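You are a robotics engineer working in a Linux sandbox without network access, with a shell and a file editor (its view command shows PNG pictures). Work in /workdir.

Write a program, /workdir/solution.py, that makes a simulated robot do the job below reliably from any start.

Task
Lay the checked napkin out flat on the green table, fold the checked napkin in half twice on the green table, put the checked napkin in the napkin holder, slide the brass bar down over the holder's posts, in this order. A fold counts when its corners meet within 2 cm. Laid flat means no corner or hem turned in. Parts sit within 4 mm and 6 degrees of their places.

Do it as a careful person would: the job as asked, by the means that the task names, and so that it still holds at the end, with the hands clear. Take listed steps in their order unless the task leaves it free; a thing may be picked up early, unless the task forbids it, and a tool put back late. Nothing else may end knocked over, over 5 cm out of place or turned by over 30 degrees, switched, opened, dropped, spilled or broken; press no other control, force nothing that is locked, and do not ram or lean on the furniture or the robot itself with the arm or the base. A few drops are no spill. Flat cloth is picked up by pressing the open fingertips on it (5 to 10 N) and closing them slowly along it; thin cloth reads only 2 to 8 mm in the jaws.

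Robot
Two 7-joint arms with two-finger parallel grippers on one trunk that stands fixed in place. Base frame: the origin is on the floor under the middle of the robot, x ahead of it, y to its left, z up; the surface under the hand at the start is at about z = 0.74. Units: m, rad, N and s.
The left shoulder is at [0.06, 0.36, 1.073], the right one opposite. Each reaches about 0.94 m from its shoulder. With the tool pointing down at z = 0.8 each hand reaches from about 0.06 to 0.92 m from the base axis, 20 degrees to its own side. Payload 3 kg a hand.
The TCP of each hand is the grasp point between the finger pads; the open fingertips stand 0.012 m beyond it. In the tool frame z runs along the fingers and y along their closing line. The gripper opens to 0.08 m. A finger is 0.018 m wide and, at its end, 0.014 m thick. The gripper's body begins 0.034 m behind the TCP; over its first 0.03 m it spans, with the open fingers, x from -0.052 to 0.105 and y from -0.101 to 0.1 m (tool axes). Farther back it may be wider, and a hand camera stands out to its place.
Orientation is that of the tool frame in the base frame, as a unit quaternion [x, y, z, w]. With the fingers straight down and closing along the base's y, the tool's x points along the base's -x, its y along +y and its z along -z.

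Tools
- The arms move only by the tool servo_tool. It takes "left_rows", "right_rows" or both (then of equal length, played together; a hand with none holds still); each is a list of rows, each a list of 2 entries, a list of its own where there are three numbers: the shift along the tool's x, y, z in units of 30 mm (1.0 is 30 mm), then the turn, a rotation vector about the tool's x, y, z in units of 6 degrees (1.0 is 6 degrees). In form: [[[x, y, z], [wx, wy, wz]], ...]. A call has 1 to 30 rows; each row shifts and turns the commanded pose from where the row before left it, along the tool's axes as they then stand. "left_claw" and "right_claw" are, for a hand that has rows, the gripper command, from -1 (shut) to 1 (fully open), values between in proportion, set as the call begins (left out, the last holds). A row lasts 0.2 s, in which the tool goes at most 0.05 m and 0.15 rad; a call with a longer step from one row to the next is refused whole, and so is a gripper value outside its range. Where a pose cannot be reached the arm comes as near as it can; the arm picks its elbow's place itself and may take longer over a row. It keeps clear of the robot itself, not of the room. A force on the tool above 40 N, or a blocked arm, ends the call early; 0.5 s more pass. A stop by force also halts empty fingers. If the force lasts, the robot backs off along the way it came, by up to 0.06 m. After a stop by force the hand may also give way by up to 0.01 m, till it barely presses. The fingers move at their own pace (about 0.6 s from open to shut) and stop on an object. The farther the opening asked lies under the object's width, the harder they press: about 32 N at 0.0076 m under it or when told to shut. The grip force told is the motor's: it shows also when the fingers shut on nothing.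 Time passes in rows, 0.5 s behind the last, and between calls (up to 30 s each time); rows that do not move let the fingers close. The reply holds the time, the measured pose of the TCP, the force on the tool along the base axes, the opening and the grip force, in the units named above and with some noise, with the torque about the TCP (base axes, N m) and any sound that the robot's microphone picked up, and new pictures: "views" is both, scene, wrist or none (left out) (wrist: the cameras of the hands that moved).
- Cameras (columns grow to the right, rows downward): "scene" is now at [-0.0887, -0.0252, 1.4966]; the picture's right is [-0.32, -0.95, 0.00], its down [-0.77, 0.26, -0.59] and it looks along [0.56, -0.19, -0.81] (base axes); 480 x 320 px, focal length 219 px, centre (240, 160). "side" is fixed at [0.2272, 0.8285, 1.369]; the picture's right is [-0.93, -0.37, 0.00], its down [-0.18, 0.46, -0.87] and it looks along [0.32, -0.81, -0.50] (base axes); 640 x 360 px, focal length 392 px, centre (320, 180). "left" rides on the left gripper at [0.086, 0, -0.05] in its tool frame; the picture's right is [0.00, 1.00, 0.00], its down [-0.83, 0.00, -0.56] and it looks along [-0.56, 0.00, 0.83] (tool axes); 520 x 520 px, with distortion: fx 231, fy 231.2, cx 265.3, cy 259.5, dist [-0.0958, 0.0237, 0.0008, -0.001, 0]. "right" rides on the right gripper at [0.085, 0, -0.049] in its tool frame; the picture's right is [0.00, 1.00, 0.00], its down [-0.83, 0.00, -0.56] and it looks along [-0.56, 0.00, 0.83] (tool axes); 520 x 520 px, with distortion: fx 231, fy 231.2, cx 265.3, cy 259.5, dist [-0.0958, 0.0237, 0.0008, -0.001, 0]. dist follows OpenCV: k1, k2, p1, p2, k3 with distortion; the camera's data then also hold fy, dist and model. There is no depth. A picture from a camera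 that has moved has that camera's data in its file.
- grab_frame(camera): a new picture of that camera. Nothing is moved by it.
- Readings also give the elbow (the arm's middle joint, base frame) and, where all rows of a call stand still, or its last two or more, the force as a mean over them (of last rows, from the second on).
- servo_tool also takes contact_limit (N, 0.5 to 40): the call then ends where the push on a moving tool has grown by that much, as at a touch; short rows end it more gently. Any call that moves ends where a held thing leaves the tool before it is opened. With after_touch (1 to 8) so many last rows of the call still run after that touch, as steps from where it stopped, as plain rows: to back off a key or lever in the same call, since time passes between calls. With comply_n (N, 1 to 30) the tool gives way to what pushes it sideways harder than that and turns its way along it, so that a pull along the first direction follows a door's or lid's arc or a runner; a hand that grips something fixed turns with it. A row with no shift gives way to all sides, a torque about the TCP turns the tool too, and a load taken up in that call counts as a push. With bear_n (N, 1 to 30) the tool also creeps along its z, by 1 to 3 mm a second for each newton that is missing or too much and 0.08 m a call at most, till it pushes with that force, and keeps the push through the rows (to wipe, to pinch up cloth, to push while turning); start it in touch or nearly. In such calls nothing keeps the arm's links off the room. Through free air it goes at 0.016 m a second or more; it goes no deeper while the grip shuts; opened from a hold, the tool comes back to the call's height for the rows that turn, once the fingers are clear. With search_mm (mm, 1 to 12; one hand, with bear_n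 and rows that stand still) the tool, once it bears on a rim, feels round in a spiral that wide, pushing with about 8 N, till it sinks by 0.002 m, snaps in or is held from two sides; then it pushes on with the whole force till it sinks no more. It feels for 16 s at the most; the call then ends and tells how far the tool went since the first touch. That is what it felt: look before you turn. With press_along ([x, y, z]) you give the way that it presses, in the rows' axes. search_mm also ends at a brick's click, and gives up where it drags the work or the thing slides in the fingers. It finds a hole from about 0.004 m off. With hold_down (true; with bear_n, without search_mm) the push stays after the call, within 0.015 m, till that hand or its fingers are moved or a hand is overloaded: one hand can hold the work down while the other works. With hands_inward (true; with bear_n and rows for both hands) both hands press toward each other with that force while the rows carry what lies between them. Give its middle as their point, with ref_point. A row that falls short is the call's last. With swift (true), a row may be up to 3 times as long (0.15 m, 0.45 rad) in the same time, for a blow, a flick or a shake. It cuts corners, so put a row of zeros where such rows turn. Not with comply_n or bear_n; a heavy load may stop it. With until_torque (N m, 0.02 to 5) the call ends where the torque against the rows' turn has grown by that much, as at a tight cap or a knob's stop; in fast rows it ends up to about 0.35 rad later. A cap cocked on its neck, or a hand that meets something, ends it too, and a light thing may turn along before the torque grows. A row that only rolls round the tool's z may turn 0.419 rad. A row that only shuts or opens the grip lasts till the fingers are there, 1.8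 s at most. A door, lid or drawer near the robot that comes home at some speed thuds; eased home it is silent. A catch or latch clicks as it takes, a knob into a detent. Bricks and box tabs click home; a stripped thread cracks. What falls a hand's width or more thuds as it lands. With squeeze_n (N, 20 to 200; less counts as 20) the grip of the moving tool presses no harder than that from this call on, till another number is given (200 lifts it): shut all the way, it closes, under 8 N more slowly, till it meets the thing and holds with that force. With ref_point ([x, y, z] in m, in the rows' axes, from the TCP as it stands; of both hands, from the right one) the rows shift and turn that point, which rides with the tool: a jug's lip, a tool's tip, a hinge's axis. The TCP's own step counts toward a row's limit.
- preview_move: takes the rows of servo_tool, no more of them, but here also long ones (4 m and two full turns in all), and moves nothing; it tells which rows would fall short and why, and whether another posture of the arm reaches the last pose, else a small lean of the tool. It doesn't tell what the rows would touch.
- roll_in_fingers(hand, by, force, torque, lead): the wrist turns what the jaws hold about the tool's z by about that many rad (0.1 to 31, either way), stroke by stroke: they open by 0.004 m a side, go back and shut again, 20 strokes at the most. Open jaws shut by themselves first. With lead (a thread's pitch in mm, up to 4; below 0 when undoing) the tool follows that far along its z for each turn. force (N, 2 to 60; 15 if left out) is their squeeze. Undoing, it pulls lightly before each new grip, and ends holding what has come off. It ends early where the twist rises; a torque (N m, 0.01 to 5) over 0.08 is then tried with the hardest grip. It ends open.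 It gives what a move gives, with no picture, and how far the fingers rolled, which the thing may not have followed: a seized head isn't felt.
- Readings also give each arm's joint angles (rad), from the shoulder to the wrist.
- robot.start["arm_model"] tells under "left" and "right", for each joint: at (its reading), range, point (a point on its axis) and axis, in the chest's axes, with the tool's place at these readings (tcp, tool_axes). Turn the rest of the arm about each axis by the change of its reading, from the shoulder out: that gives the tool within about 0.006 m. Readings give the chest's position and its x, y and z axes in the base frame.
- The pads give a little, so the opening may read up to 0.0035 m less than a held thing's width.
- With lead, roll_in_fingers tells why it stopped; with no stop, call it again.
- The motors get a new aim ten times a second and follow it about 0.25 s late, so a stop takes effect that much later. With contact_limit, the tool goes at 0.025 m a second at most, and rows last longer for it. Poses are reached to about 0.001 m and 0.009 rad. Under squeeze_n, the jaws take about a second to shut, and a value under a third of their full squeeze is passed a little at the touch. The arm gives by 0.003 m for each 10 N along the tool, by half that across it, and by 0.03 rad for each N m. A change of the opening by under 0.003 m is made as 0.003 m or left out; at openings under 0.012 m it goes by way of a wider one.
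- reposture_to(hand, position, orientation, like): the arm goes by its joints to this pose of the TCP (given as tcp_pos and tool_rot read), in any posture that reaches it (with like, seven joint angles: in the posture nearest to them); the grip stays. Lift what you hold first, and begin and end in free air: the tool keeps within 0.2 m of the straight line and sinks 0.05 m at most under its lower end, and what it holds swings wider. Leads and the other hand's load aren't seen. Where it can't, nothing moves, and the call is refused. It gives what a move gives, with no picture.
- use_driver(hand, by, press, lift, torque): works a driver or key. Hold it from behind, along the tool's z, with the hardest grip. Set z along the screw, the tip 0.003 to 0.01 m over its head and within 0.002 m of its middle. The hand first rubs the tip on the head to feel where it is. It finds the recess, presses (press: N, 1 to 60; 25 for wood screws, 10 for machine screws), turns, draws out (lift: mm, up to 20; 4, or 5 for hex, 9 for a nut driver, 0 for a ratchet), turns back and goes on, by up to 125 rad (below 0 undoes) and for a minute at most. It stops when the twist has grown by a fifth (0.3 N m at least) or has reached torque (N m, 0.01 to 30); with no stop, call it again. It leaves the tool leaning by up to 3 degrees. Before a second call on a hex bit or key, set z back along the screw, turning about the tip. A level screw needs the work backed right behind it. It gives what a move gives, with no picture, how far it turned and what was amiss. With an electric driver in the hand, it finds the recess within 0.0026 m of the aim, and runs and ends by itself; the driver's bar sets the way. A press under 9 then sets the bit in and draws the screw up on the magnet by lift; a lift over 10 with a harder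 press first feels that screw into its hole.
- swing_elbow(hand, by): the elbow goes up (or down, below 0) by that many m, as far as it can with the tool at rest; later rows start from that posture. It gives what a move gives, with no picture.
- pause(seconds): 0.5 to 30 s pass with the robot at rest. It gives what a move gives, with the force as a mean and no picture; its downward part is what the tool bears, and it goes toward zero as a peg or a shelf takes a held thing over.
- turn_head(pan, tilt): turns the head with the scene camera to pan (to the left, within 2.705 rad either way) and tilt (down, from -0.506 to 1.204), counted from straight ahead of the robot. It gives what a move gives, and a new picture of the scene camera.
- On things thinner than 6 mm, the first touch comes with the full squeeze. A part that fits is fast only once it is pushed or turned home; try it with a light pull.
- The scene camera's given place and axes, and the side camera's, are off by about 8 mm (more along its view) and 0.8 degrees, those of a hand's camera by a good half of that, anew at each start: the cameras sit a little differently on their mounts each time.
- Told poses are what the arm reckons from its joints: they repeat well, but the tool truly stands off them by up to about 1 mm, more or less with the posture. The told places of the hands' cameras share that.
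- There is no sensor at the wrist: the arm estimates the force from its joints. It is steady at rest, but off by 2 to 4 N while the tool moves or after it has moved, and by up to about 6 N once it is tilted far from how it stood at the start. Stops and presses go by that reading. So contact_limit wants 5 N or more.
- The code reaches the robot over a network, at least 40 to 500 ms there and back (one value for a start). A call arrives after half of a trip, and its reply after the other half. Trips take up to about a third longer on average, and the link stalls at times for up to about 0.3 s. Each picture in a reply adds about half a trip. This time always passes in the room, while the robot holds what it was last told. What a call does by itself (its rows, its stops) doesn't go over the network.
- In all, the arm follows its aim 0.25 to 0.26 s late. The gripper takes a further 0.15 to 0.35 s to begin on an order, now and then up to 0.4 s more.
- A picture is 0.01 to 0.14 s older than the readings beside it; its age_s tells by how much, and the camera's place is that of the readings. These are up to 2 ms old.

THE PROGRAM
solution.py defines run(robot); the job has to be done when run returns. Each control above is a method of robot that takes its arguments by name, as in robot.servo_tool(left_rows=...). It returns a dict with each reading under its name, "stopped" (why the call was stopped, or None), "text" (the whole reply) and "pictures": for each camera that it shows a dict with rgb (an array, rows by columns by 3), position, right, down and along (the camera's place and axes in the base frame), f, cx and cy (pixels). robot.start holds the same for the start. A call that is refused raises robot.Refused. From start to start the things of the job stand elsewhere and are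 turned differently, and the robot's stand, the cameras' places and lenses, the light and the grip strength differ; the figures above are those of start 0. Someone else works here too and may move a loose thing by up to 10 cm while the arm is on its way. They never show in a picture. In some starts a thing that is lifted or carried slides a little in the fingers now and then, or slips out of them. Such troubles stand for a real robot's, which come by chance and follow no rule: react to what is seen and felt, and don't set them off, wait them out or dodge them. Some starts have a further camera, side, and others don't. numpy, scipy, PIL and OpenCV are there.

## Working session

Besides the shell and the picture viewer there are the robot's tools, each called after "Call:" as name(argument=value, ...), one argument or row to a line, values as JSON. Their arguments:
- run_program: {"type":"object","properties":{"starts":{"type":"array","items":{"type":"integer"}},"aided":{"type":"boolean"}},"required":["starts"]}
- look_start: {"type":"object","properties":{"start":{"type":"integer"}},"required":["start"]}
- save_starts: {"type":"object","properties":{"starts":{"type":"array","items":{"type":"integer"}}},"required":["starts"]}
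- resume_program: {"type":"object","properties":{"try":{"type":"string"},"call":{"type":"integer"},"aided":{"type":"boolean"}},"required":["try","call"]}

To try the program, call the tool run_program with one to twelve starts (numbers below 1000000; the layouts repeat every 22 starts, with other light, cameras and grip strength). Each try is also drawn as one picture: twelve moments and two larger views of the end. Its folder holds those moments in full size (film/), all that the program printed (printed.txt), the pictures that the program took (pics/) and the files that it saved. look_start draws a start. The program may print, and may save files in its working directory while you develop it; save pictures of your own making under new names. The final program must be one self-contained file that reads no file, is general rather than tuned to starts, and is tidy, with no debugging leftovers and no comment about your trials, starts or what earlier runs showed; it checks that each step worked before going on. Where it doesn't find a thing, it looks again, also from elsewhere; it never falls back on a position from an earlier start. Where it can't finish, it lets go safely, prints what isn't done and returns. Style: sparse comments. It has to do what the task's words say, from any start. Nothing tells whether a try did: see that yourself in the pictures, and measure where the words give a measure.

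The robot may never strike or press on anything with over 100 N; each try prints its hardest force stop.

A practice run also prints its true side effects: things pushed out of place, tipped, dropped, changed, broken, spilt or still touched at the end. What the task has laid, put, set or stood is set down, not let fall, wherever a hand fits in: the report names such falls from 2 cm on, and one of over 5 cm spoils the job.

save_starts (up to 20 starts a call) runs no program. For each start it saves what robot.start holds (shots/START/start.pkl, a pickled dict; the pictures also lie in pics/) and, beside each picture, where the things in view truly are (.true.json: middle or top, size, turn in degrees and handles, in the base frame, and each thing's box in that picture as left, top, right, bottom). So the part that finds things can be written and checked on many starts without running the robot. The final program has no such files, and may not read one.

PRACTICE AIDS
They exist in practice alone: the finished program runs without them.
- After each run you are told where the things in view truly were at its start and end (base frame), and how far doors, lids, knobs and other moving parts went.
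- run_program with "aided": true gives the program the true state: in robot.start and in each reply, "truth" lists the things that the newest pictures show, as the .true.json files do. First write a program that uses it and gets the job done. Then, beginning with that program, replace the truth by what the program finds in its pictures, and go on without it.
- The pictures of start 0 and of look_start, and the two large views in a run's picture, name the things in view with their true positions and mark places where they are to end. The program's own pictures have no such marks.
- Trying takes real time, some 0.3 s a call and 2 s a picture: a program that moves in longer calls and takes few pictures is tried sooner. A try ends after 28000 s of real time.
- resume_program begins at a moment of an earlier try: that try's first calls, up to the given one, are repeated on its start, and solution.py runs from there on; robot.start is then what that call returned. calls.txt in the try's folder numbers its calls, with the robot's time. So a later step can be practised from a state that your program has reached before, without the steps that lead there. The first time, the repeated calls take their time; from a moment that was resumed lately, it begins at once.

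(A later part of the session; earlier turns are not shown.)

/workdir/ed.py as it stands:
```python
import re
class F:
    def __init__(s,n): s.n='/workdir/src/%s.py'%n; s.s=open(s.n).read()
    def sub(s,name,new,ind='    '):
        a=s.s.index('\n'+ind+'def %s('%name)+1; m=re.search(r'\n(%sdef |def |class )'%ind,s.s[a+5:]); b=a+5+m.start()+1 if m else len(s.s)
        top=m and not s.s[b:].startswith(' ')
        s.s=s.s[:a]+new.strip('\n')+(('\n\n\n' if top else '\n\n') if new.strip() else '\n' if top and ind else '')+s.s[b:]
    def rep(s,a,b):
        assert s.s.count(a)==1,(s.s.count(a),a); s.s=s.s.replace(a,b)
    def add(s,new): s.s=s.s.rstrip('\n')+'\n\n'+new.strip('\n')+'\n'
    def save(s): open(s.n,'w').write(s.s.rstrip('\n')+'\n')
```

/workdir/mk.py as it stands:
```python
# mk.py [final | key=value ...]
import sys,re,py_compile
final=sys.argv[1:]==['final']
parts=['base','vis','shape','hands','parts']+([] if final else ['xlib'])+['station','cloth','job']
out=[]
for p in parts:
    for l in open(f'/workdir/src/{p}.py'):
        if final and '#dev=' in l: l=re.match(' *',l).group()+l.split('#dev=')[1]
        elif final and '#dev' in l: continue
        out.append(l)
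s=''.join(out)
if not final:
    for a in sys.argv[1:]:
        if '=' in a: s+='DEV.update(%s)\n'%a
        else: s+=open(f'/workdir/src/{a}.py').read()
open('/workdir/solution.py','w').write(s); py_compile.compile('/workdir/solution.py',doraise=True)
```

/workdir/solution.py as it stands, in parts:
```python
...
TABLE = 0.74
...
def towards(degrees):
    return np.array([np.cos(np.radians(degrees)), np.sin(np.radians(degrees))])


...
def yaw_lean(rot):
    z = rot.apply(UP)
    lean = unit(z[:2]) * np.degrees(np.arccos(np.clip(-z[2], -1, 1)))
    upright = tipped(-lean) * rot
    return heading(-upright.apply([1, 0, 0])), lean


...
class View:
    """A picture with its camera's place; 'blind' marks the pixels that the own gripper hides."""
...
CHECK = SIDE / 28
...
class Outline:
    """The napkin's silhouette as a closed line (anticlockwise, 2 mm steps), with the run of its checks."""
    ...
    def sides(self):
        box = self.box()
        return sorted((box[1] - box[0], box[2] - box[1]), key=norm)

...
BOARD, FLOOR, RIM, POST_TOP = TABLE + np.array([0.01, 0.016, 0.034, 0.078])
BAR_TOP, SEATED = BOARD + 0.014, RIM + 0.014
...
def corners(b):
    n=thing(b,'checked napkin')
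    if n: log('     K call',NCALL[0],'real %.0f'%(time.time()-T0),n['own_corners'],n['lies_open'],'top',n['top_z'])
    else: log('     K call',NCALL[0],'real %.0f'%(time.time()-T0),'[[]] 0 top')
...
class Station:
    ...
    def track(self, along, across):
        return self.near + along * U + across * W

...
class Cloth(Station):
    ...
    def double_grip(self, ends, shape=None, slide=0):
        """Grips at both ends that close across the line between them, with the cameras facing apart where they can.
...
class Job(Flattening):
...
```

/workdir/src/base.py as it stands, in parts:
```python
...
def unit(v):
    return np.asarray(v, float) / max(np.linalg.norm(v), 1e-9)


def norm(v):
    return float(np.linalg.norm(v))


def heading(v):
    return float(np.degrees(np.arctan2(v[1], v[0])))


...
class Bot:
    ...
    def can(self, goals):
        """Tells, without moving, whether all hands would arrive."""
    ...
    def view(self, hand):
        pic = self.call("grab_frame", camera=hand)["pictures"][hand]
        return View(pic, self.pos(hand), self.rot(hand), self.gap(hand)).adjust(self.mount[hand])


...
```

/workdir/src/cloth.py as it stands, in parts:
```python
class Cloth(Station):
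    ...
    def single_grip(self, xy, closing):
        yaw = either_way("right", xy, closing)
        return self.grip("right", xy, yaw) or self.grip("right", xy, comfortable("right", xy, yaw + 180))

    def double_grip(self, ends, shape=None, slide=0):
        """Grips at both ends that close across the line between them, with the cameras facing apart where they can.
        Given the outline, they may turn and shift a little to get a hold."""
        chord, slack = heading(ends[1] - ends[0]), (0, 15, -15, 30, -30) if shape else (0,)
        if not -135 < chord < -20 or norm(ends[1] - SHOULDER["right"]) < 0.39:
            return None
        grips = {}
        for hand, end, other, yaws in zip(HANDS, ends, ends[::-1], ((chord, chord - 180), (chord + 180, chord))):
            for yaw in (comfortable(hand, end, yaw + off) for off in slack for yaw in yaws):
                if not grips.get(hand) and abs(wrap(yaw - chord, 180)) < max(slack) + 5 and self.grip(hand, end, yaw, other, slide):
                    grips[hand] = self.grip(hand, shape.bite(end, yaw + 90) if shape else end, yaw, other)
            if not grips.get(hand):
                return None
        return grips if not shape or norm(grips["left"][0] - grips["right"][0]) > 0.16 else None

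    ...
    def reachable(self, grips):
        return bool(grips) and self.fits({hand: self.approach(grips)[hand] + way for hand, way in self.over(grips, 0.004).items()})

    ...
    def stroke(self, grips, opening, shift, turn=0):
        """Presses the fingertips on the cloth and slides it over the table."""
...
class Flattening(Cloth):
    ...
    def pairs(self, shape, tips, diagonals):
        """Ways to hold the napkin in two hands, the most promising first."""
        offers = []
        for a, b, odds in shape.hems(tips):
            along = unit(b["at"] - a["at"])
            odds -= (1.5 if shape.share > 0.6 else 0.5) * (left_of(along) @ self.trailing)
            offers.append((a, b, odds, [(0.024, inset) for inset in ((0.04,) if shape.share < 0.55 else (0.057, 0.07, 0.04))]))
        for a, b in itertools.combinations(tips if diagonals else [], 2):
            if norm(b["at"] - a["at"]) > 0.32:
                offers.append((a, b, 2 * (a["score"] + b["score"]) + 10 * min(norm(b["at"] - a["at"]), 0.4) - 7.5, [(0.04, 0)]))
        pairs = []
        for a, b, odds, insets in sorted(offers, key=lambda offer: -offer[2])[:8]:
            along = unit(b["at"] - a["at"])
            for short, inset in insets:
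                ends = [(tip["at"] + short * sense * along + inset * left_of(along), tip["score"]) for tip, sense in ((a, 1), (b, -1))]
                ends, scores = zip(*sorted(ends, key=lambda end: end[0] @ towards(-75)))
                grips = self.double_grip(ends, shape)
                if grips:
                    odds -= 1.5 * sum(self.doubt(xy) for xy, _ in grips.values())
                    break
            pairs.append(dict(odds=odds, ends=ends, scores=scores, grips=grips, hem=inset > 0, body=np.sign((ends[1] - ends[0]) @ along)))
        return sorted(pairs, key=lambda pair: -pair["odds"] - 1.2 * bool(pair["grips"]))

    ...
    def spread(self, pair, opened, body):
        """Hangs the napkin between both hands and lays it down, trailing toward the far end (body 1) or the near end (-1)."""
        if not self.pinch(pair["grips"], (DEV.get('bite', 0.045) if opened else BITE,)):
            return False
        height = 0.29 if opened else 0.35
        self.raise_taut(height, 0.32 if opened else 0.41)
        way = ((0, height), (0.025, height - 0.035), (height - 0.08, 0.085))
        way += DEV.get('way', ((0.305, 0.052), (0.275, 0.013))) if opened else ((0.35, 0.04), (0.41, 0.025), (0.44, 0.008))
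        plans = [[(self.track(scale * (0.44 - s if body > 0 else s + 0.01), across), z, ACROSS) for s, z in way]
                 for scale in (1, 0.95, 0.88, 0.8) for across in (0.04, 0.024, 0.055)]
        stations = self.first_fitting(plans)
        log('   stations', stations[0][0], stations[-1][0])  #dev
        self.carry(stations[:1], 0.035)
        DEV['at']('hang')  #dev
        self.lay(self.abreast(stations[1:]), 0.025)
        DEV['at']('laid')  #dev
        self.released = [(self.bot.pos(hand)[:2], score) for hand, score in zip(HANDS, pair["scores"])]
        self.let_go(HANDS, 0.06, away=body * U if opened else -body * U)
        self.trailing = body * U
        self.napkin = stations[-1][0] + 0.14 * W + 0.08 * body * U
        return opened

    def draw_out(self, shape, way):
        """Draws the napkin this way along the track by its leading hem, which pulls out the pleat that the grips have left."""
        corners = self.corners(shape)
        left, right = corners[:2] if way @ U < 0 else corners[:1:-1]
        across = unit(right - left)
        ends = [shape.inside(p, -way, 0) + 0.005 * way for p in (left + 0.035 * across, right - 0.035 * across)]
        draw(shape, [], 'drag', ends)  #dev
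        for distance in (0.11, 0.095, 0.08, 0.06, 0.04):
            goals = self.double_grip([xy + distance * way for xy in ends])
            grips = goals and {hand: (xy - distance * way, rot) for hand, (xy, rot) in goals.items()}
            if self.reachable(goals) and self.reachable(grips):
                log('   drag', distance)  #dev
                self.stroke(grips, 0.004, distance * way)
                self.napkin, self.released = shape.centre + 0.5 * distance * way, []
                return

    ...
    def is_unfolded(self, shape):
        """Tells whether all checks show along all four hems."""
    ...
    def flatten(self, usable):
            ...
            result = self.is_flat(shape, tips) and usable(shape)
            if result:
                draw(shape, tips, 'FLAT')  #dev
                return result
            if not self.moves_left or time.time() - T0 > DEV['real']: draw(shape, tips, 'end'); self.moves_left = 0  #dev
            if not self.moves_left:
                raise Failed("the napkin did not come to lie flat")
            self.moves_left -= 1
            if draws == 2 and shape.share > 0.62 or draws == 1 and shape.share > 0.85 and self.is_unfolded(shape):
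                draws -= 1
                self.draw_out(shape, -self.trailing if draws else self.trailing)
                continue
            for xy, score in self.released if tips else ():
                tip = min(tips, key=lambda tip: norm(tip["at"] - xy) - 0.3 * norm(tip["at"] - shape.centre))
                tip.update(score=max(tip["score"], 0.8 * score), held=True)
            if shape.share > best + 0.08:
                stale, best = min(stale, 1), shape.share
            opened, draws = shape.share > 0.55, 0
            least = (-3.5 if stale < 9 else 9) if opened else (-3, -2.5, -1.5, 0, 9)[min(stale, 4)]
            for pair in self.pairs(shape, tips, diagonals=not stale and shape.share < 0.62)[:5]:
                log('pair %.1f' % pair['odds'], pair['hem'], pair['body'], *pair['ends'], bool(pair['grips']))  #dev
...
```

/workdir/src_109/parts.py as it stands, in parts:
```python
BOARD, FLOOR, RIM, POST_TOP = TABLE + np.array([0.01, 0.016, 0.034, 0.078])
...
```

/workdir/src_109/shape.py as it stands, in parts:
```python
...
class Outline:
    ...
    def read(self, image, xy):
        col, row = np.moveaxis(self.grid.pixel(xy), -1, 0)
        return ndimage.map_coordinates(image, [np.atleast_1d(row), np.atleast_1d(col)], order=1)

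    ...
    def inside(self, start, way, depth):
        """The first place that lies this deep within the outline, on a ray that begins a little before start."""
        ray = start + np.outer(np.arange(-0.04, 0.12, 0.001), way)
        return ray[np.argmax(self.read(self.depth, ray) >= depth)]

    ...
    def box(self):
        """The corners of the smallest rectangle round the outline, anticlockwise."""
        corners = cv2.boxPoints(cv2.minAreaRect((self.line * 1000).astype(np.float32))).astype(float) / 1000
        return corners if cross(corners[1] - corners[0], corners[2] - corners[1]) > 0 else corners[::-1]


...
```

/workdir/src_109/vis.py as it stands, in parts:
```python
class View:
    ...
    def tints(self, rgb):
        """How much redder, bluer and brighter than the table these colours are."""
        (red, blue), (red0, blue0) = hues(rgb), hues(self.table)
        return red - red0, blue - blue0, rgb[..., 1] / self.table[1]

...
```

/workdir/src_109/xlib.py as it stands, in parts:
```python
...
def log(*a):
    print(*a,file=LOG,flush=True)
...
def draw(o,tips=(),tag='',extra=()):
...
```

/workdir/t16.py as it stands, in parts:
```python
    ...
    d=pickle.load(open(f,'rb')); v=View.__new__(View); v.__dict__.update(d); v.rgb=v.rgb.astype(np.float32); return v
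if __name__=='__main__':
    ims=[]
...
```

View /workdir/v/a.png

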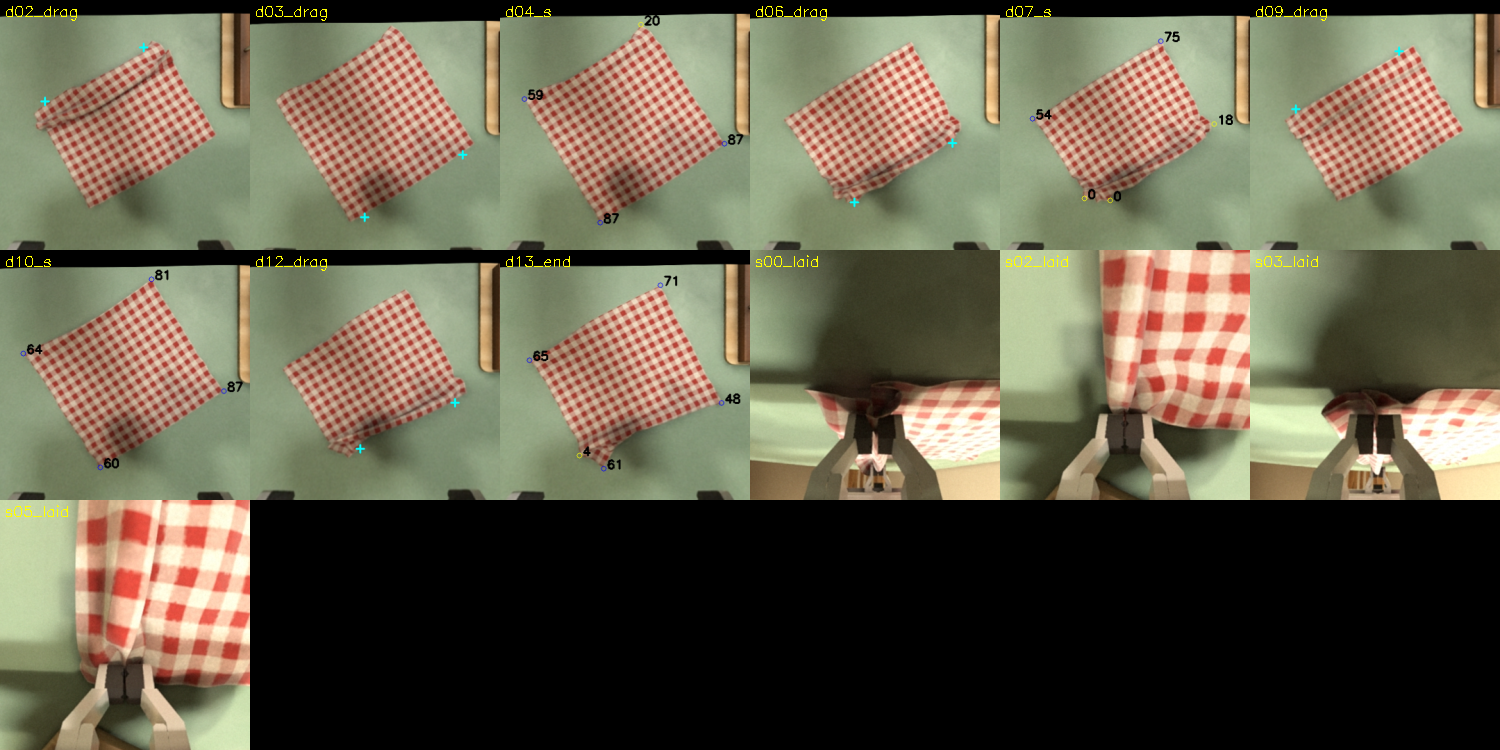

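```bash
cd /workdir; cat fake.py | head -30; grep -n "PREVIEW" runs/117*/log.txt | cut -c1-170; cat > t17.py <<'E'
import os; os.chdir('/tmp')
import sys; sys.path.insert(0,'/workdir')
from solution import *
class R: start={}
j=Job(R()); j.holder=(np.array([.441,-.019,RIM]),90); j.bar=(np.array([.277,-.019,BAR_TOP]),90); j.front=.2; j.near=np.array([.293,-.351])
for l,r in ((.05,.31),(.08,.28)):
  for s in (.3,.34,.38,.42,.46):
    ends=[j.track(s,l),j.track(s,r)]; g=j.double_grip(ends)
    print(l,s,ends,g and {h:(round(yaw_lean(x[1])[0]),yaw_lean(x[1])[1].round()) for h,x in g.items()})
E
python3 t17.py
```

```text
# smoke test: kinematic stand-in that replays saved survey pictures
from dev import *
import t10,traceback
os.chdir('/tmp'); G={}; exec(open('/workdir/solution.py').read(),G)
class Robot:
    class Refused(Exception): pass
    def __init__(s,start,pics):
        s.start=pickle.load(open(f'/workdir/shots/{start}/start.pkl','rb')); s.start['truth']=json.load(open(f'/workdir/shots/{start}/pics/000_scene.true.json'))['things']
        s.s={k:v for k,v in s.start.items() if k!='pictures'}; s.s.update(stopped=None,text=''); s.pics=pics; s.n=0
    def servo_tool(s,**a):
        for h in ('left','right'):
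            if h+'_rows' in a:
                assert 1<=len(a[h+'_rows'])<=30
                p=np.array(s.s[h+'_tcp_pos']); r=Rot.from_quat(s.s[h+'_tool_rot'])
                for d,w in a[h+'_rows']: p=p+r.apply(np.array(d)*.03); r=r*Rot.from_rotvec(np.radians(6*np.array(w)))
                s.s[h+'_tcp_pos']=p; s.s[h+'_tool_rot']=r.as_quat(); s.s[h+'_contact_force']=[0,0,8 if p[2]<.756 else 0]
                if h+'_claw' in a: s.s[h+'_finger_gap']=max(.002,.04*(a[h+'_claw']+1))
        return dict(s.s)
    def preview_move(s,**a): return dict(text='ok')
    def reposture_to(s,**a): return dict(s.s)
    def grab_frame(s,camera): return dict(s.s,pictures={camera:s.start['pictures'][camera]})
for run in sys.argv[1:]:
    views=[x[2] for x in t10.labelled(run)]; st=int(run.split('start')[-1].rstrip('*'))
    r=Robot(st,views); j=G['Job'](r); j.find_layout(); it=iter(views)
    def look(*a,**k):
        return next(it)
    j.look=look
    try: j.flatten(len(views)-1)
    except StopIteration: pass
    except Exception: traceback.print_exc()
0.05 0.3 [array([ 0.578, -0.244]), array([ 0.708, -0.469])] None
0.05 0.34 [array([ 0.612, -0.224]), array([ 0.742, -0.449])] None
0.05 0.38 [array([ 0.647, -0.204]), array([ 0.777, -0.429])] {'left': (-60, array([  9., -16.])), 'right': (120, array([-8., 15.]))}
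0.05 0.42 [array([ 0.682, -0.184]), array([ 0.812, -0.409])] {'left': (-60, array([ 12., -21.])), 'right': (120, array([-2.,  4.]))}
0.05 0.46 [array([ 0.716, -0.164]), array([ 0.846, -0.389])] None
0.08 0.3 [array([ 0.593, -0.27 ]), array([ 0.693, -0.443])] None
0.08 0.34 [array([ 0.627, -0.25 ]), array([ 0.727, -0.423])] None
0.08 0.38 [array([ 0.662, -0.23 ]), array([ 0.762, -0.403])] None
0.08 0.42 [array([ 0.697, -0.21 ]), array([ 0.797, -0.383])] None
0.08 0.46 [array([ 0.731, -0.19 ]), array([ 0.831, -0.363])] None
```

```bash
cd /workdir; python3 - <<'E'
from ed import F
f=F('cloth')
f.sub('draw_out','''
    def draw_out(self, shape, way, distance, both):
        """Draws the napkin this way along the track by its leading hem, which pulls out the pleat that the grips have left."""
        corners = self.corners(shape)
        left, right = corners[:2] if way @ U < 0 else corners[:1:-1]
        across = unit(right - left)
        ends = [shape.inside(p, -way, 0) + 0.005 * way for p in (left + 0.035 * across, right - 0.06 * across)]
        self.napkin, self.released = shape.centre + 0.5 * distance * way, []
        for shift in np.outer((1, 0.85, 0.7) if both else (), distance * way):
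            goals = self.double_grip([xy + shift for xy in ends], slide=-shift, slack=15)
            grips = goals and {hand: (xy - shift, rot) for hand, (xy, rot) in goals.items()}
            if self.reachable(goals) and self.reachable(grips):
                draw(shape, [], 'drag', ends); log('   drag', norm(shift))  #dev
                return self.stroke(grips, 0.004, shift)
        xy = shape.inside((left + right) / 2, -way, 0.002)
        grip = self.single_grip(xy, heading(across))
        draw(shape, [], 'pull', [xy])  #dev
        if grip and self.single_grip(xy + distance * way, heading(across)):
            self.stroke({"right": grip}, 0.08, distance * way)
''')
f.rep('''    def double_grip(self, ends, shape=None, slide=0):
        """Grips at both ends that close across the line between them, with the cameras facing apart where they can.
        Given the outline, they may turn and shift a little to get a hold."""
        chord, slack = heading(ends[1] - ends[0]), (0, 15, -15, 30, -30) if shape else (0,)
''','''    def double_grip(self, ends, shape=None, slide=0, slack=0):
        """Grips at both ends that close across the line between them, within slack degrees, with the cameras facing apart
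        where they can. Given the outline, they may shift a little to get a hold."""
        chord = heading(ends[1] - ends[0])
''')
f.rep("for off in slack for yaw in yaws)","for off in sorted(range(-slack, slack + 1, 15), key=abs) for yaw in yaws)")
f.rep("< max(slack) + 5 and","< slack + 5 and")
f.rep("grips = self.double_grip(ends, shape)","grips = self.double_grip(ends, shape, slack=30)")
f.rep("DEV.get('way', ((0.305, 0.052), (0.275, 0.013)))","((0.305, 0.06), (0.275, 0.013))")
f.rep("DEV.get('bite', 0.045)","0.045")
f.rep('''            if draws == 2 and shape.share > 0.62 or draws == 1 and shape.share > 0.85 and self.is_unfolded(shape):
                draws -= 1
                self.draw_out(shape, -self.trailing if draws else self.trailing)
                continue
''','''            if draws and shape.share > (0.62 if draws == 2 else 0.85):
                draws -= 1
                self.draw_out(shape, *((-self.trailing, 0.11, True) if draws else (self.trailing, 0.07, False)))
                continue
''')
f.save()
E
sed -i 's/g=j.double_grip(ends)/g=j.double_grip(ends,slide=-.08*U,slack=15)/; s/((.05,.31),(.08,.28))/((.04,.28),(.05,.28),(.06,.29))/; s/(.3,.34,.38,.42,.46)/(.36,.4,.43)/' t17.py; python3 mk.py guard; python3 t17.py
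python3 - <<'E'
import glob,re
rows=[]
for f in sorted(glob.glob('/workdir/runs/*/log.txt')):
    L=open(f).read()
    for i,m in enumerate(re.finditer(r'folded\? ([\d.]+) ([\d.]+) fill ([\d.]+)\n\s+GAPS FOLDED max (\d+)',L)):
        rows.append((float(m[2])>.25,int(m[4]),m[1][2:5],m[2][2:5],m[3][1:4],f.split('/')[3][:3]))
for strip in (True,False):
    print('STRIP' if strip else 'SQUARE'); seen=set()
    print(' | '.join('%d: %s %s %s r%s'%r[1:] for r in sorted(rows) if r[0]==strip and not (r[1:4] in seen or seen.add(r[1:4]))))
E
ls runs/*/k*_folded.pkl | wc -l; ls runs/*/k*_in.pkl
```

```text
0.04 0.36 [array([ 0.625, -0.206]), array([ 0.745, -0.413])] {'left': (132, array([ 11., -13.])), 'right': (120, array([-8., 15.]))}
0.04 0.4 [array([ 0.659, -0.186]), array([ 0.779, -0.393])] {'left': (135, array([ 12., -12.])), 'right': (120, array([-8., 15.]))}
0.04 0.43 [array([ 0.685, -0.171]), array([ 0.805, -0.378])] {'left': (137, array([ 15., -14.])), 'right': (120, array([-5.,  8.]))}
0.05 0.36 [array([ 0.63 , -0.214]), array([ 0.745, -0.413])] {'left': (132, array([ 11., -13.])), 'right': (120, array([-8., 15.]))}
0.05 0.4 [array([ 0.664, -0.194]), array([ 0.779, -0.393])] {'left': (134, array([ 14., -14.])), 'right': (120, array([-8., 15.]))}
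0.05 0.43 [array([ 0.69 , -0.179]), array([ 0.805, -0.378])] {'left': (136, array([ 17., -17.])), 'right': (120, array([-5.,  8.]))}
0.06 0.36 [array([ 0.635, -0.223]), array([ 0.75 , -0.422])] {'left': (132, array([ 13., -14.])), 'right': (120, array([-8., 15.]))}
0.06 0.4 [array([ 0.669, -0.203]), array([ 0.784, -0.402])] {'left': (134, array([ 17., -17.])), 'right': (120, array([-8., 15.]))}
0.06 0.43 [array([ 0.695, -0.188]), array([ 0.81 , -0.387])] None
STRIP
5: 174 340 .97 r079 | 5: 175 342 .95 r079 | 6: 173 341 .96 r079 | 8: 173 342 .97 r056 | 9: 169 340 .97 r102 | 9: 170 340 .97 r056 | 9: 171 338 .97 r079 | 9: 171 339 .96 r079 | 9: 171 340 .96 r079 | 9: 171 343 .96 r102 | 9: 172 343 .96 r079 | 10: 171 339 .97 r079 | 10: 172 343 .97 r079 | 10: 172 344 .97 r079 | 10: 173 341 .96 r079 | 10: 173 342 .96 r079 | 10: 173 343 .96 r079 | 10: 173 344 .97 r079 | 11: 173 342 .96 r079 | 11: 174 341 .96 r079 | 11: 176 345 .95 r079 | 12: 172 340 .97 r079 | 13: 169 343 .96 r079 | 13: 170 343 .96 r079 | 13: 170 344 .96 r079 | 13: 171 343 .95 r079 | 13: 172 342 .96 r079 | 14: 175 343 .96 r079 | 17: 170 343 .95 r079 | 17: 171 344 .95 r079 | 18: 170 345 .95 r079 | 18: 171 344 .95 r079 | 20: 173 344 .95 r079 | 22: 169 343 .95 r079 | 22: 170 341 .96 r079 | 22: 170 342 .95 r079 | 22: 170 347 .95 r053 | 22: 171 341 .96 r079 | 22: 175 343 .93 r079 | 23: 171 342 .95 r079 | 23: 172 341 .96 r079 | 24: 171 341 .96 r079 | 24: 172 341 .96 r079 | 24: 175 341 .95 r079 | 30: 172 338 .96 r079 | 30: 172 339 .96 r079 | 30: 173 338 .96 r079 | 30: 173 339 .96 r079 | 31: 176 341 .95 r079
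SQUARE
9: 173 174 .97 r068 | 9: 173 175 .97 r076 | 11: 165 177 .91 r077 | 11: 172 174 .97 r095 | 11: 172 175 .97 r094 | 11: 173 175 .96 r095 | 11: 174 174 .97 r066 | 11: 182 191 .85 r094 | 12: 172 174 .97 r094 | 12: 174 175 .97 r067 | 13: 173 180 .96 r079 | 13: 176 176 .92 r109 | 13: 176 177 .92 r109 | 14: 171 179 .97 r080 | 14: 172 175 .97 r097 | 14: 173 174 .96 r078 | 15: 174 175 .96 r097 | 15: 174 177 .93 r109 | 21: 170 178 .95 r090 | 21: 171 176 .96 r090 | 21: 171 178 .95 r090 | 22: 215 218 .90 r082 | 23: 174 174 .96 r064 | 25: 170 176 .93 r065 | 26: 223 224 .79 r086 | 29: 172 183 .94 r091 | 29: 213 229 .83 r083 | 31: 198 219 .84 r081 | 32: 174 186 .95 r056 | 35: 217 220 .89 r088 | 36: 172 173 .95 r072 | 37: 174 185 .94 r057 | 44: 158 175 .80 r075 | 49: 149 180 .93 r074 | 53: 223 224 .86 r089 | 62: 135 203 .82 r060 | 64: 207 213 .90 r087 | 77: 204 223 .80 r084 | 87: 170 173 .95 r071 | 100: 190 194 .59 r061 | 104: 193 198 .82 r085 | 105: 169 171 .97 r085 | 106: 172 179 .91 r102 | 107: 170 183 .90 r102
110
runs/068_start2/k01_in.pkl
runs/076_start2/k01_in.pkl
runs/079_start0/k04_in.pkl
runs/079_start11/k03_in.pkl
runs/095_start2/k03_in.pkl
runs/109_start2/k04_in.pkl
```

```bash
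cd /workdir; cat > t18.py <<'E'
import os,glob,sys; os.chdir('/tmp'); sys.path.insert(0,'/workdir')
from solution import *
def load(f):
    d=pickle.load(open(f,'rb')); v=View.__new__(View); t=d.pop('truth'); v.__dict__.update(d); v.rgb=v.rgb.astype(np.float32)
    n=next((x for x in t or [] if x['name']=='checked napkin'),None); return v,n,t
def gap(n):
    k=np.array(n['own_corners']); return max([0]+[1000*norm((k[i]-k[m])[:2]) for i in range(4) for m in range(i) if norm(k[i]-k[m])<.12])
def regular(s,axis):
    inner=s.depth>.006; out=[]
    w=ndimage.gaussian_filter(inner*1.,7)
    flat=(s.stripes-ndimage.gaussian_filter(s.stripes*inner,7)/(w+1e-9))*inner
    for a in (axis,axis+90):
        wave=ndimage.gaussian_filter(flat*np.exp(-1j*np.pi*(s.grid.xy@towards(a))/CHECK),7)/(w+1e-9)
        out.append(abs(wave)[s.depth>.012]/np.sqrt((flat[inner]**2).mean()))
    return np.minimum(*out)
if __name__=='__main__':
    rows=[];ims=[]
    for f in sorted(glob.glob('/workdir/runs/*/k*_folded.pkl')):
        v,n,_=load(f)
        if not n: continue
        s=Outline(v,n['centre'],TABLE+.002,(.5,.5)); a,b=s.sides()
        if norm(a)>.184 or not(norm(b)<.187 or .31<norm(b)<.35): continue
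        r=regular(s,heading(b)); wv=(s.weave*np.exp(-4j*np.radians(heading(b)))).real[s.depth>.012]
        rows.append((norm(b)>.25,round(gap(n)),'%.2f %.2f w%.2f %.2f'%(r.min(),np.percentile(r,5),wv.min(),np.percentile(wv,5)),f[14:].replace('_start','s').replace('_folded.pkl','')))
    for st_ in (True,False): print(' | '.join('%d: %s %s'%r[1:] for r in sorted(rows)[::1] if r[0]==st_ and (not st_ or r[3][-1] in '03')),'\n')
E
python3 t18.py
```

```text
5: 0.34 0.45 w0.66 0.75 079s11/k00 | 5: 0.38 0.44 w0.62 0.75 079s0/k00 | 9: 0.35 0.43 w0.61 0.73 102s2/k00 | 9: 0.35 0.44 w0.66 0.74 109s2/k00 | 10: 0.22 0.39 w0.44 0.66 079s8/k00 | 10: 0.33 0.43 w0.64 0.72 079s5/k03 | 10: 0.35 0.43 w0.70 0.74 079s7/k03 | 10: 0.36 0.42 w0.60 0.71 079s8/k03 | 11: 0.33 0.44 w0.66 0.75 079s5/k00 | 13: 0.20 0.41 w0.54 0.72 079s9/k03 | 13: 0.20 0.43 w0.55 0.73 079s9/k00 | 14: 0.36 0.44 w0.73 0.76 079s7/k00 | 17: 0.31 0.43 w0.51 0.72 079s8/k10 | 18: 0.29 0.43 w0.49 0.71 079s8/k13 | 22: 0.29 0.43 w0.27 0.73 079s2/k00 | 22: 0.32 0.42 w0.19 0.72 079s2/k03 | 24: 0.24 0.44 w0.53 0.74 079s10/k00 | 24: 0.27 0.43 w0.48 0.74 079s10/k03 | 30: 0.38 0.43 w0.69 0.74 079s6/k03 | 31: 0.38 0.44 w0.63 0.74 079s6/k00 

9: 0.20 0.39 w0.28 0.62 068s2/k00 | 9: 0.21 0.39 w0.32 0.63 076s2/k00 | 9: 0.24 0.40 w0.37 0.66 095s2/k00 | 9: 0.24 0.41 w0.38 0.66 097s2/k00 | 9: 0.25 0.40 w0.37 0.66 091s2/k00 | 9: 0.25 0.40 w0.37 0.66 094s2/k00 | 9: 0.25 0.40 w0.38 0.66 090s2/k00 | 11: 0.01 0.21 w0.29 0.53 077s2/k00 | 11: 0.08 0.34 w0.22 0.58 095s2/k02 | 11: 0.15 0.36 w0.24 0.62 095s2/k01 | 11: 0.22 0.37 w0.27 0.57 094s2/k02 | 12: 0.17 0.35 w0.21 0.53 094s2/k01 | 12: 0.31 0.40 w0.62 0.74 079s0/k03 | 13: 0.00 0.20 w0.02 0.36 109s2/k03 | 13: 0.01 0.18 w0.01 0.31 109s2/k02 | 13: 0.07 0.38 w0.25 0.65 079s11/k02 | 14: 0.09 0.33 w0.18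 0.52 097s2/k02 | 14: 0.11 0.31 w0.34 0.60 078s2/k00 | 14: 0.28 0.41 w0.58 0.71 080s2/k00 | 15: 0.01 0.18 w0.15 0.41 109s2/k01 | 15: 0.04 0.29 w0.12 0.44 097s2/k01 | 21: 0.00 0.19 w0.18 0.48 090s2/k04 | 21: 0.00 0.19 w0.21 0.49 090s2/k05 | 21: 0.01 0.18 w0.18 0.50 090s2/k06 | 21: 0.01 0.19 w0.17 0.49 090s2/k03 | 21: 0.02 0.19 w0.19 0.49 090s2/k07 | 21: 0.03 0.20 w0.18 0.48 090s2/k02 | 21: 0.07 0.21 w0.15 0.50 090s2/k01 | 29: 0.02 0.24 w0.06 0.43 091s2/k01 | 36: 0.04 0.30 w0.18 0.60 072s2/k00 | 44: 0.00 0.06 w-0.72 -0.59 075s2/k00 | 49: 0.27 0.38 w0.70 0.74 074s2/k00 | 87: 0.18 0.40 w0.47 0.74 071s2/k00 | 105: 0.00 0.08 w-0.40 -0.18 085s2/k02 | 106: 0.00 0.07 w-0.19 -0.02 102s2/k02 | 107: 0.01 0.09 w-0.20 0.02 102s2/k03 
```

```bash
cd /workdir; cat > t19.py <<'E'
import sys; sys.path.insert(0,'/workdir')
from t18 import *
ims=[]
for f in sorted(glob.glob('/workdir/runs/*/k*_in.pkl')):
    v,n,t=load(f); h=next(x for x in t if x['name']=='napkin holder' and 'centre' in x)
    s=Outline(v,h['centre'],FLOOR+.006,(.36,.36)); im=s.rgb.clip(0,255).astype(np.uint8).copy()
    red,blue,light=v.tints(cv2.GaussianBlur(s.rgb,(0,0),.6))
    c=cv2.findContours(s.mask.astype(np.uint8),0,1)[0]; cv2.drawContours(im,c,-1,(0,255,255),1)
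    print(f[14:],round(gap(n)),[round(norm(x),3) for x in s.sides()],(s.box()-h['centre'][:2]).round(3).tolist(),n['top_z'])
    ims.append(np.vstack([im[:,:,::-1]]+[np.dstack([np.clip(x,0,255).astype(np.uint8)]*3) for x in (red*150,128+blue*200)]))
cv2.imwrite('/workdir/v/a.png',np.hstack(ims))
E
python3 t19.py
```

```text
068_start2/k01_in.pkl 29 [0.214, 0.215] [[-0.121, 0.09], [-0.107, -0.124], [0.106, -0.111], [0.093, 0.103]] 0.794
076_start2/k01_in.pkl 29 [0.174, 0.218] [[-0.103, -0.099], [0.115, -0.102], [0.118, 0.072], [-0.1, 0.075]] 0.786
079_start0/k04_in.pkl 54 [0.206, 0.224] [[-0.129, 0.113], [-0.122, -0.093], [0.102, -0.086], [0.095, 0.12]] 0.781
079_start11/k03_in.pkl 51 [0.198, 0.216] [[-0.101, -0.095], [0.115, -0.098], [0.119, 0.099], [-0.097, 0.103]] 0.787
095_start2/k03_in.pkl 45 [0.194, 0.195] [[-0.095, 0.095], [-0.094, -0.1], [0.1, -0.1], [0.1, 0.095]] 0.787
109_start2/k04_in.pkl 17 [0.213, 0.217] [[-0.123, 0.117], [-0.118, -0.1], [0.094, -0.095], [0.09, 0.122]] 0.777
```

View /workdir/v/a.png

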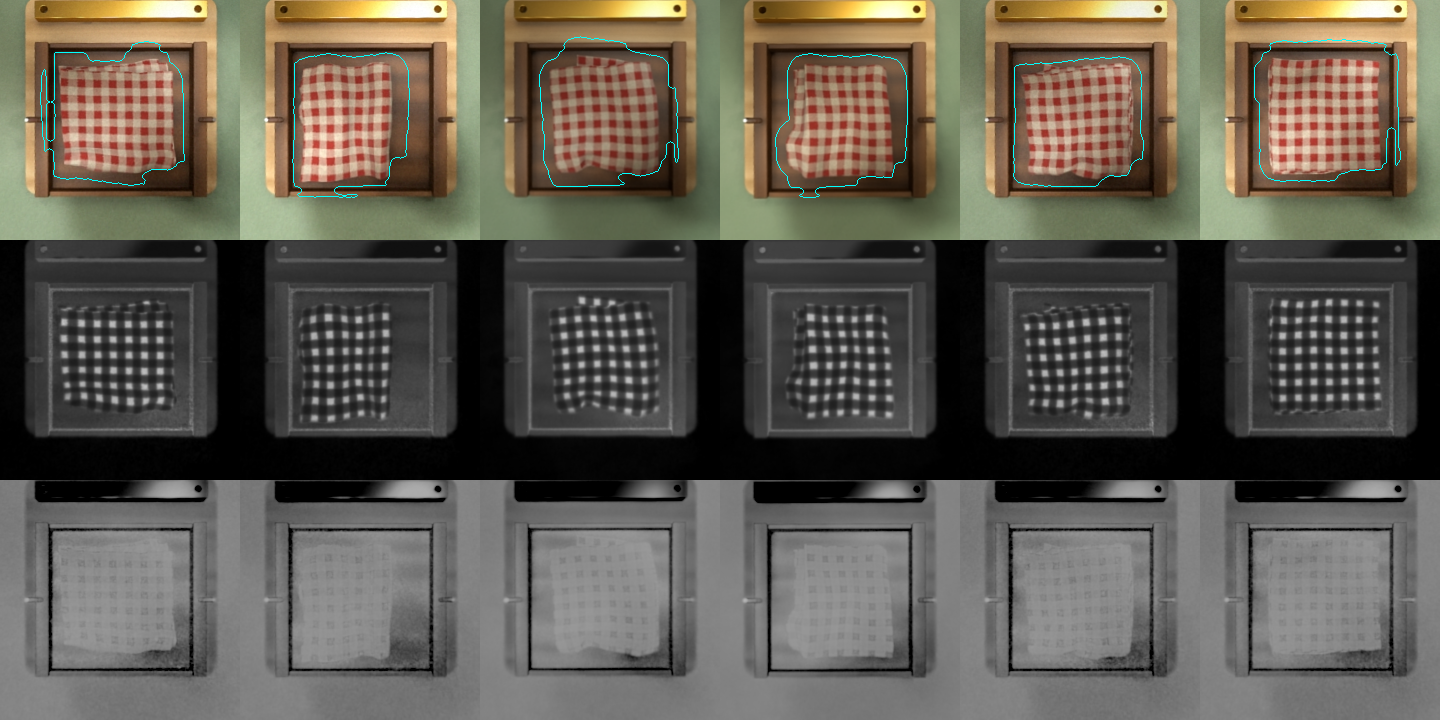

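```bash
cd /workdir; python3 - <<'E'
from ed import F
f=F('vis')
f.rep("red, blue, _ = view.tints(cv2.GaussianBlur(rgb, (0, 0), 0.0008 / grid.res))","red, blue, light = view.tints(cv2.GaussianBlur(rgb, (0, 0), 0.0008 / grid.res))")
f.rep('''    mask = seen & near &''','''    if z > TABLE + 0.01 and (body & ~checks).any():
        wood |= light < 0.72 * np.median(light[body & ~checks])
    mask = seen & near &''')
f.save()
f=F('shape')
f.rep('''    def tips(self):''','''    def is_smooth(self):
        """Tells whether the checks run along the outline's sides nearly everywhere."""
        along = (self.weave * np.exp(-4j * np.radians(heading(self.sides()[1])))).real
        log('   smooth %.2f' % np.percentile(along[self.depth > 0.012], 5))  #dev
        return np.percentile(along[self.depth > 0.012], 5) > 0.17

    def tips(self):''')
f.save()
E
python3 mk.py guard; sed -i 's/    ims.append/    s.is_smooth(); print(round(s.area\/np.prod([norm(x) for x in s.sides()]),2))\n    ims.append/' t19.py; python3 t19.py; cat /tmp/log.txt
```

```text
068_start2/k01_in.pkl 29 [0.174, 0.187] [[-0.096, -0.091], [0.078, -0.092], [0.079, 0.095], [-0.095, 0.095]] 0.794
0.84
076_start2/k01_in.pkl 29 [0.164, 0.185] [[-0.093, 0.073], [-0.093, -0.091], [0.092, -0.09], [0.092, 0.073]] 0.786
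0.76
079_start0/k04_in.pkl 54 [0.175, 0.185] [[-0.097, -0.085], [0.078, -0.089], [0.082, 0.096], [-0.093, 0.1]] 0.781
0.86
079_start11/k03_in.pkl 51 [0.175, 0.191] [[-0.091, 0.095], [-0.088, -0.096], [0.088, -0.093], [0.084, 0.098]] 0.787
0.77
095_start2/k03_in.pkl 45 [0.177, 0.185] [[-0.105, -0.08], [0.079, -0.095], [0.093, 0.082], [-0.091, 0.096]] 0.787
0.83
109_start2/k04_in.pkl 17 [0.175, 0.189] [[-0.093, 0.098], [-0.093, -0.091], [0.082, -0.091], [0.082, 0.098]] 0.777
0.88
   smooth 0.63
   smooth 0.73
   smooth 0.51
   smooth 0.56
   smooth 0.48
   smooth 0.73
```

View /workdir/v/a.png

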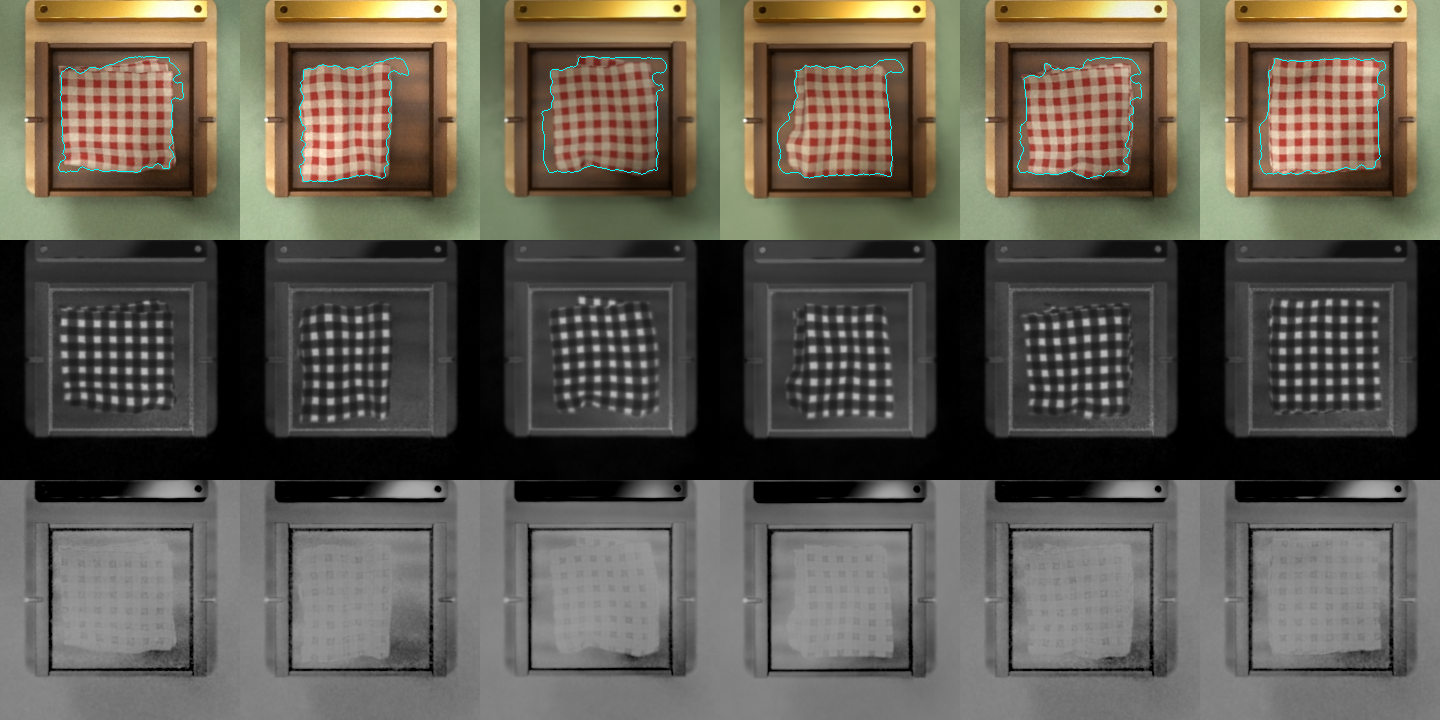

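```bash
cd /workdir; python3 - <<'E'
from ed import F
f=F('vis')
f.rep("red, blue, light = view.tints(cv2.GaussianBlur(rgb, (0, 0), 0.0008 / grid.res))","red, blue, _ = view.tints(cv2.GaussianBlur(rgb, (0, 0), 0.0008 / grid.res))")
f.rep('''    if z > TABLE + 0.01 and (body & ~checks).any():
        wood |= light < 0.72 * np.median(light[body & ~checks])
''','')
f.rep("    wood = cv2.blur(blue, (5, 5)) < -0.12 - 0.1 * red\n","    wood = (cv2.blur(blue, (5, 5)) < -0.12 - 0.1 * red) | (z > TABLE + 0.01)\n")
f.rep('''and the cells of the raster that the view covers."""''','''and the cells of the raster that the view covers.
    Over wood, only what lies between its red checks counts."""''')
f.save()
E
python3 mk.py guard; python3 t19.py | cut -c1-60; cat /tmp/log.txt | tr '\n' ' '
```

```text
068_start2/k01_in.pkl 29 [0.154, 0.155] [[-0.089, 0.063], [-
0.81
076_start2/k01_in.pkl 29 [0.132, 0.162] [[-0.075, 0.042], [-
0.83
079_start0/k04_in.pkl 54 [0.146, 0.177] [[-0.097, 0.084], [-
0.84
079_start11/k03_in.pkl 51 [0.144, 0.156] [[-0.072, 0.076], [
0.85
095_start2/k03_in.pkl 45 [0.146, 0.15] [[-0.066, 0.062], [-0
0.87
109_start2/k04_in.pkl 17 [0.153, 0.164] [[-0.092, 0.087], [-
0.9
   smooth 0.74    smooth 0.75    smooth 0.66    smooth 0.74    smooth 0.73    smooth 0.76 
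```

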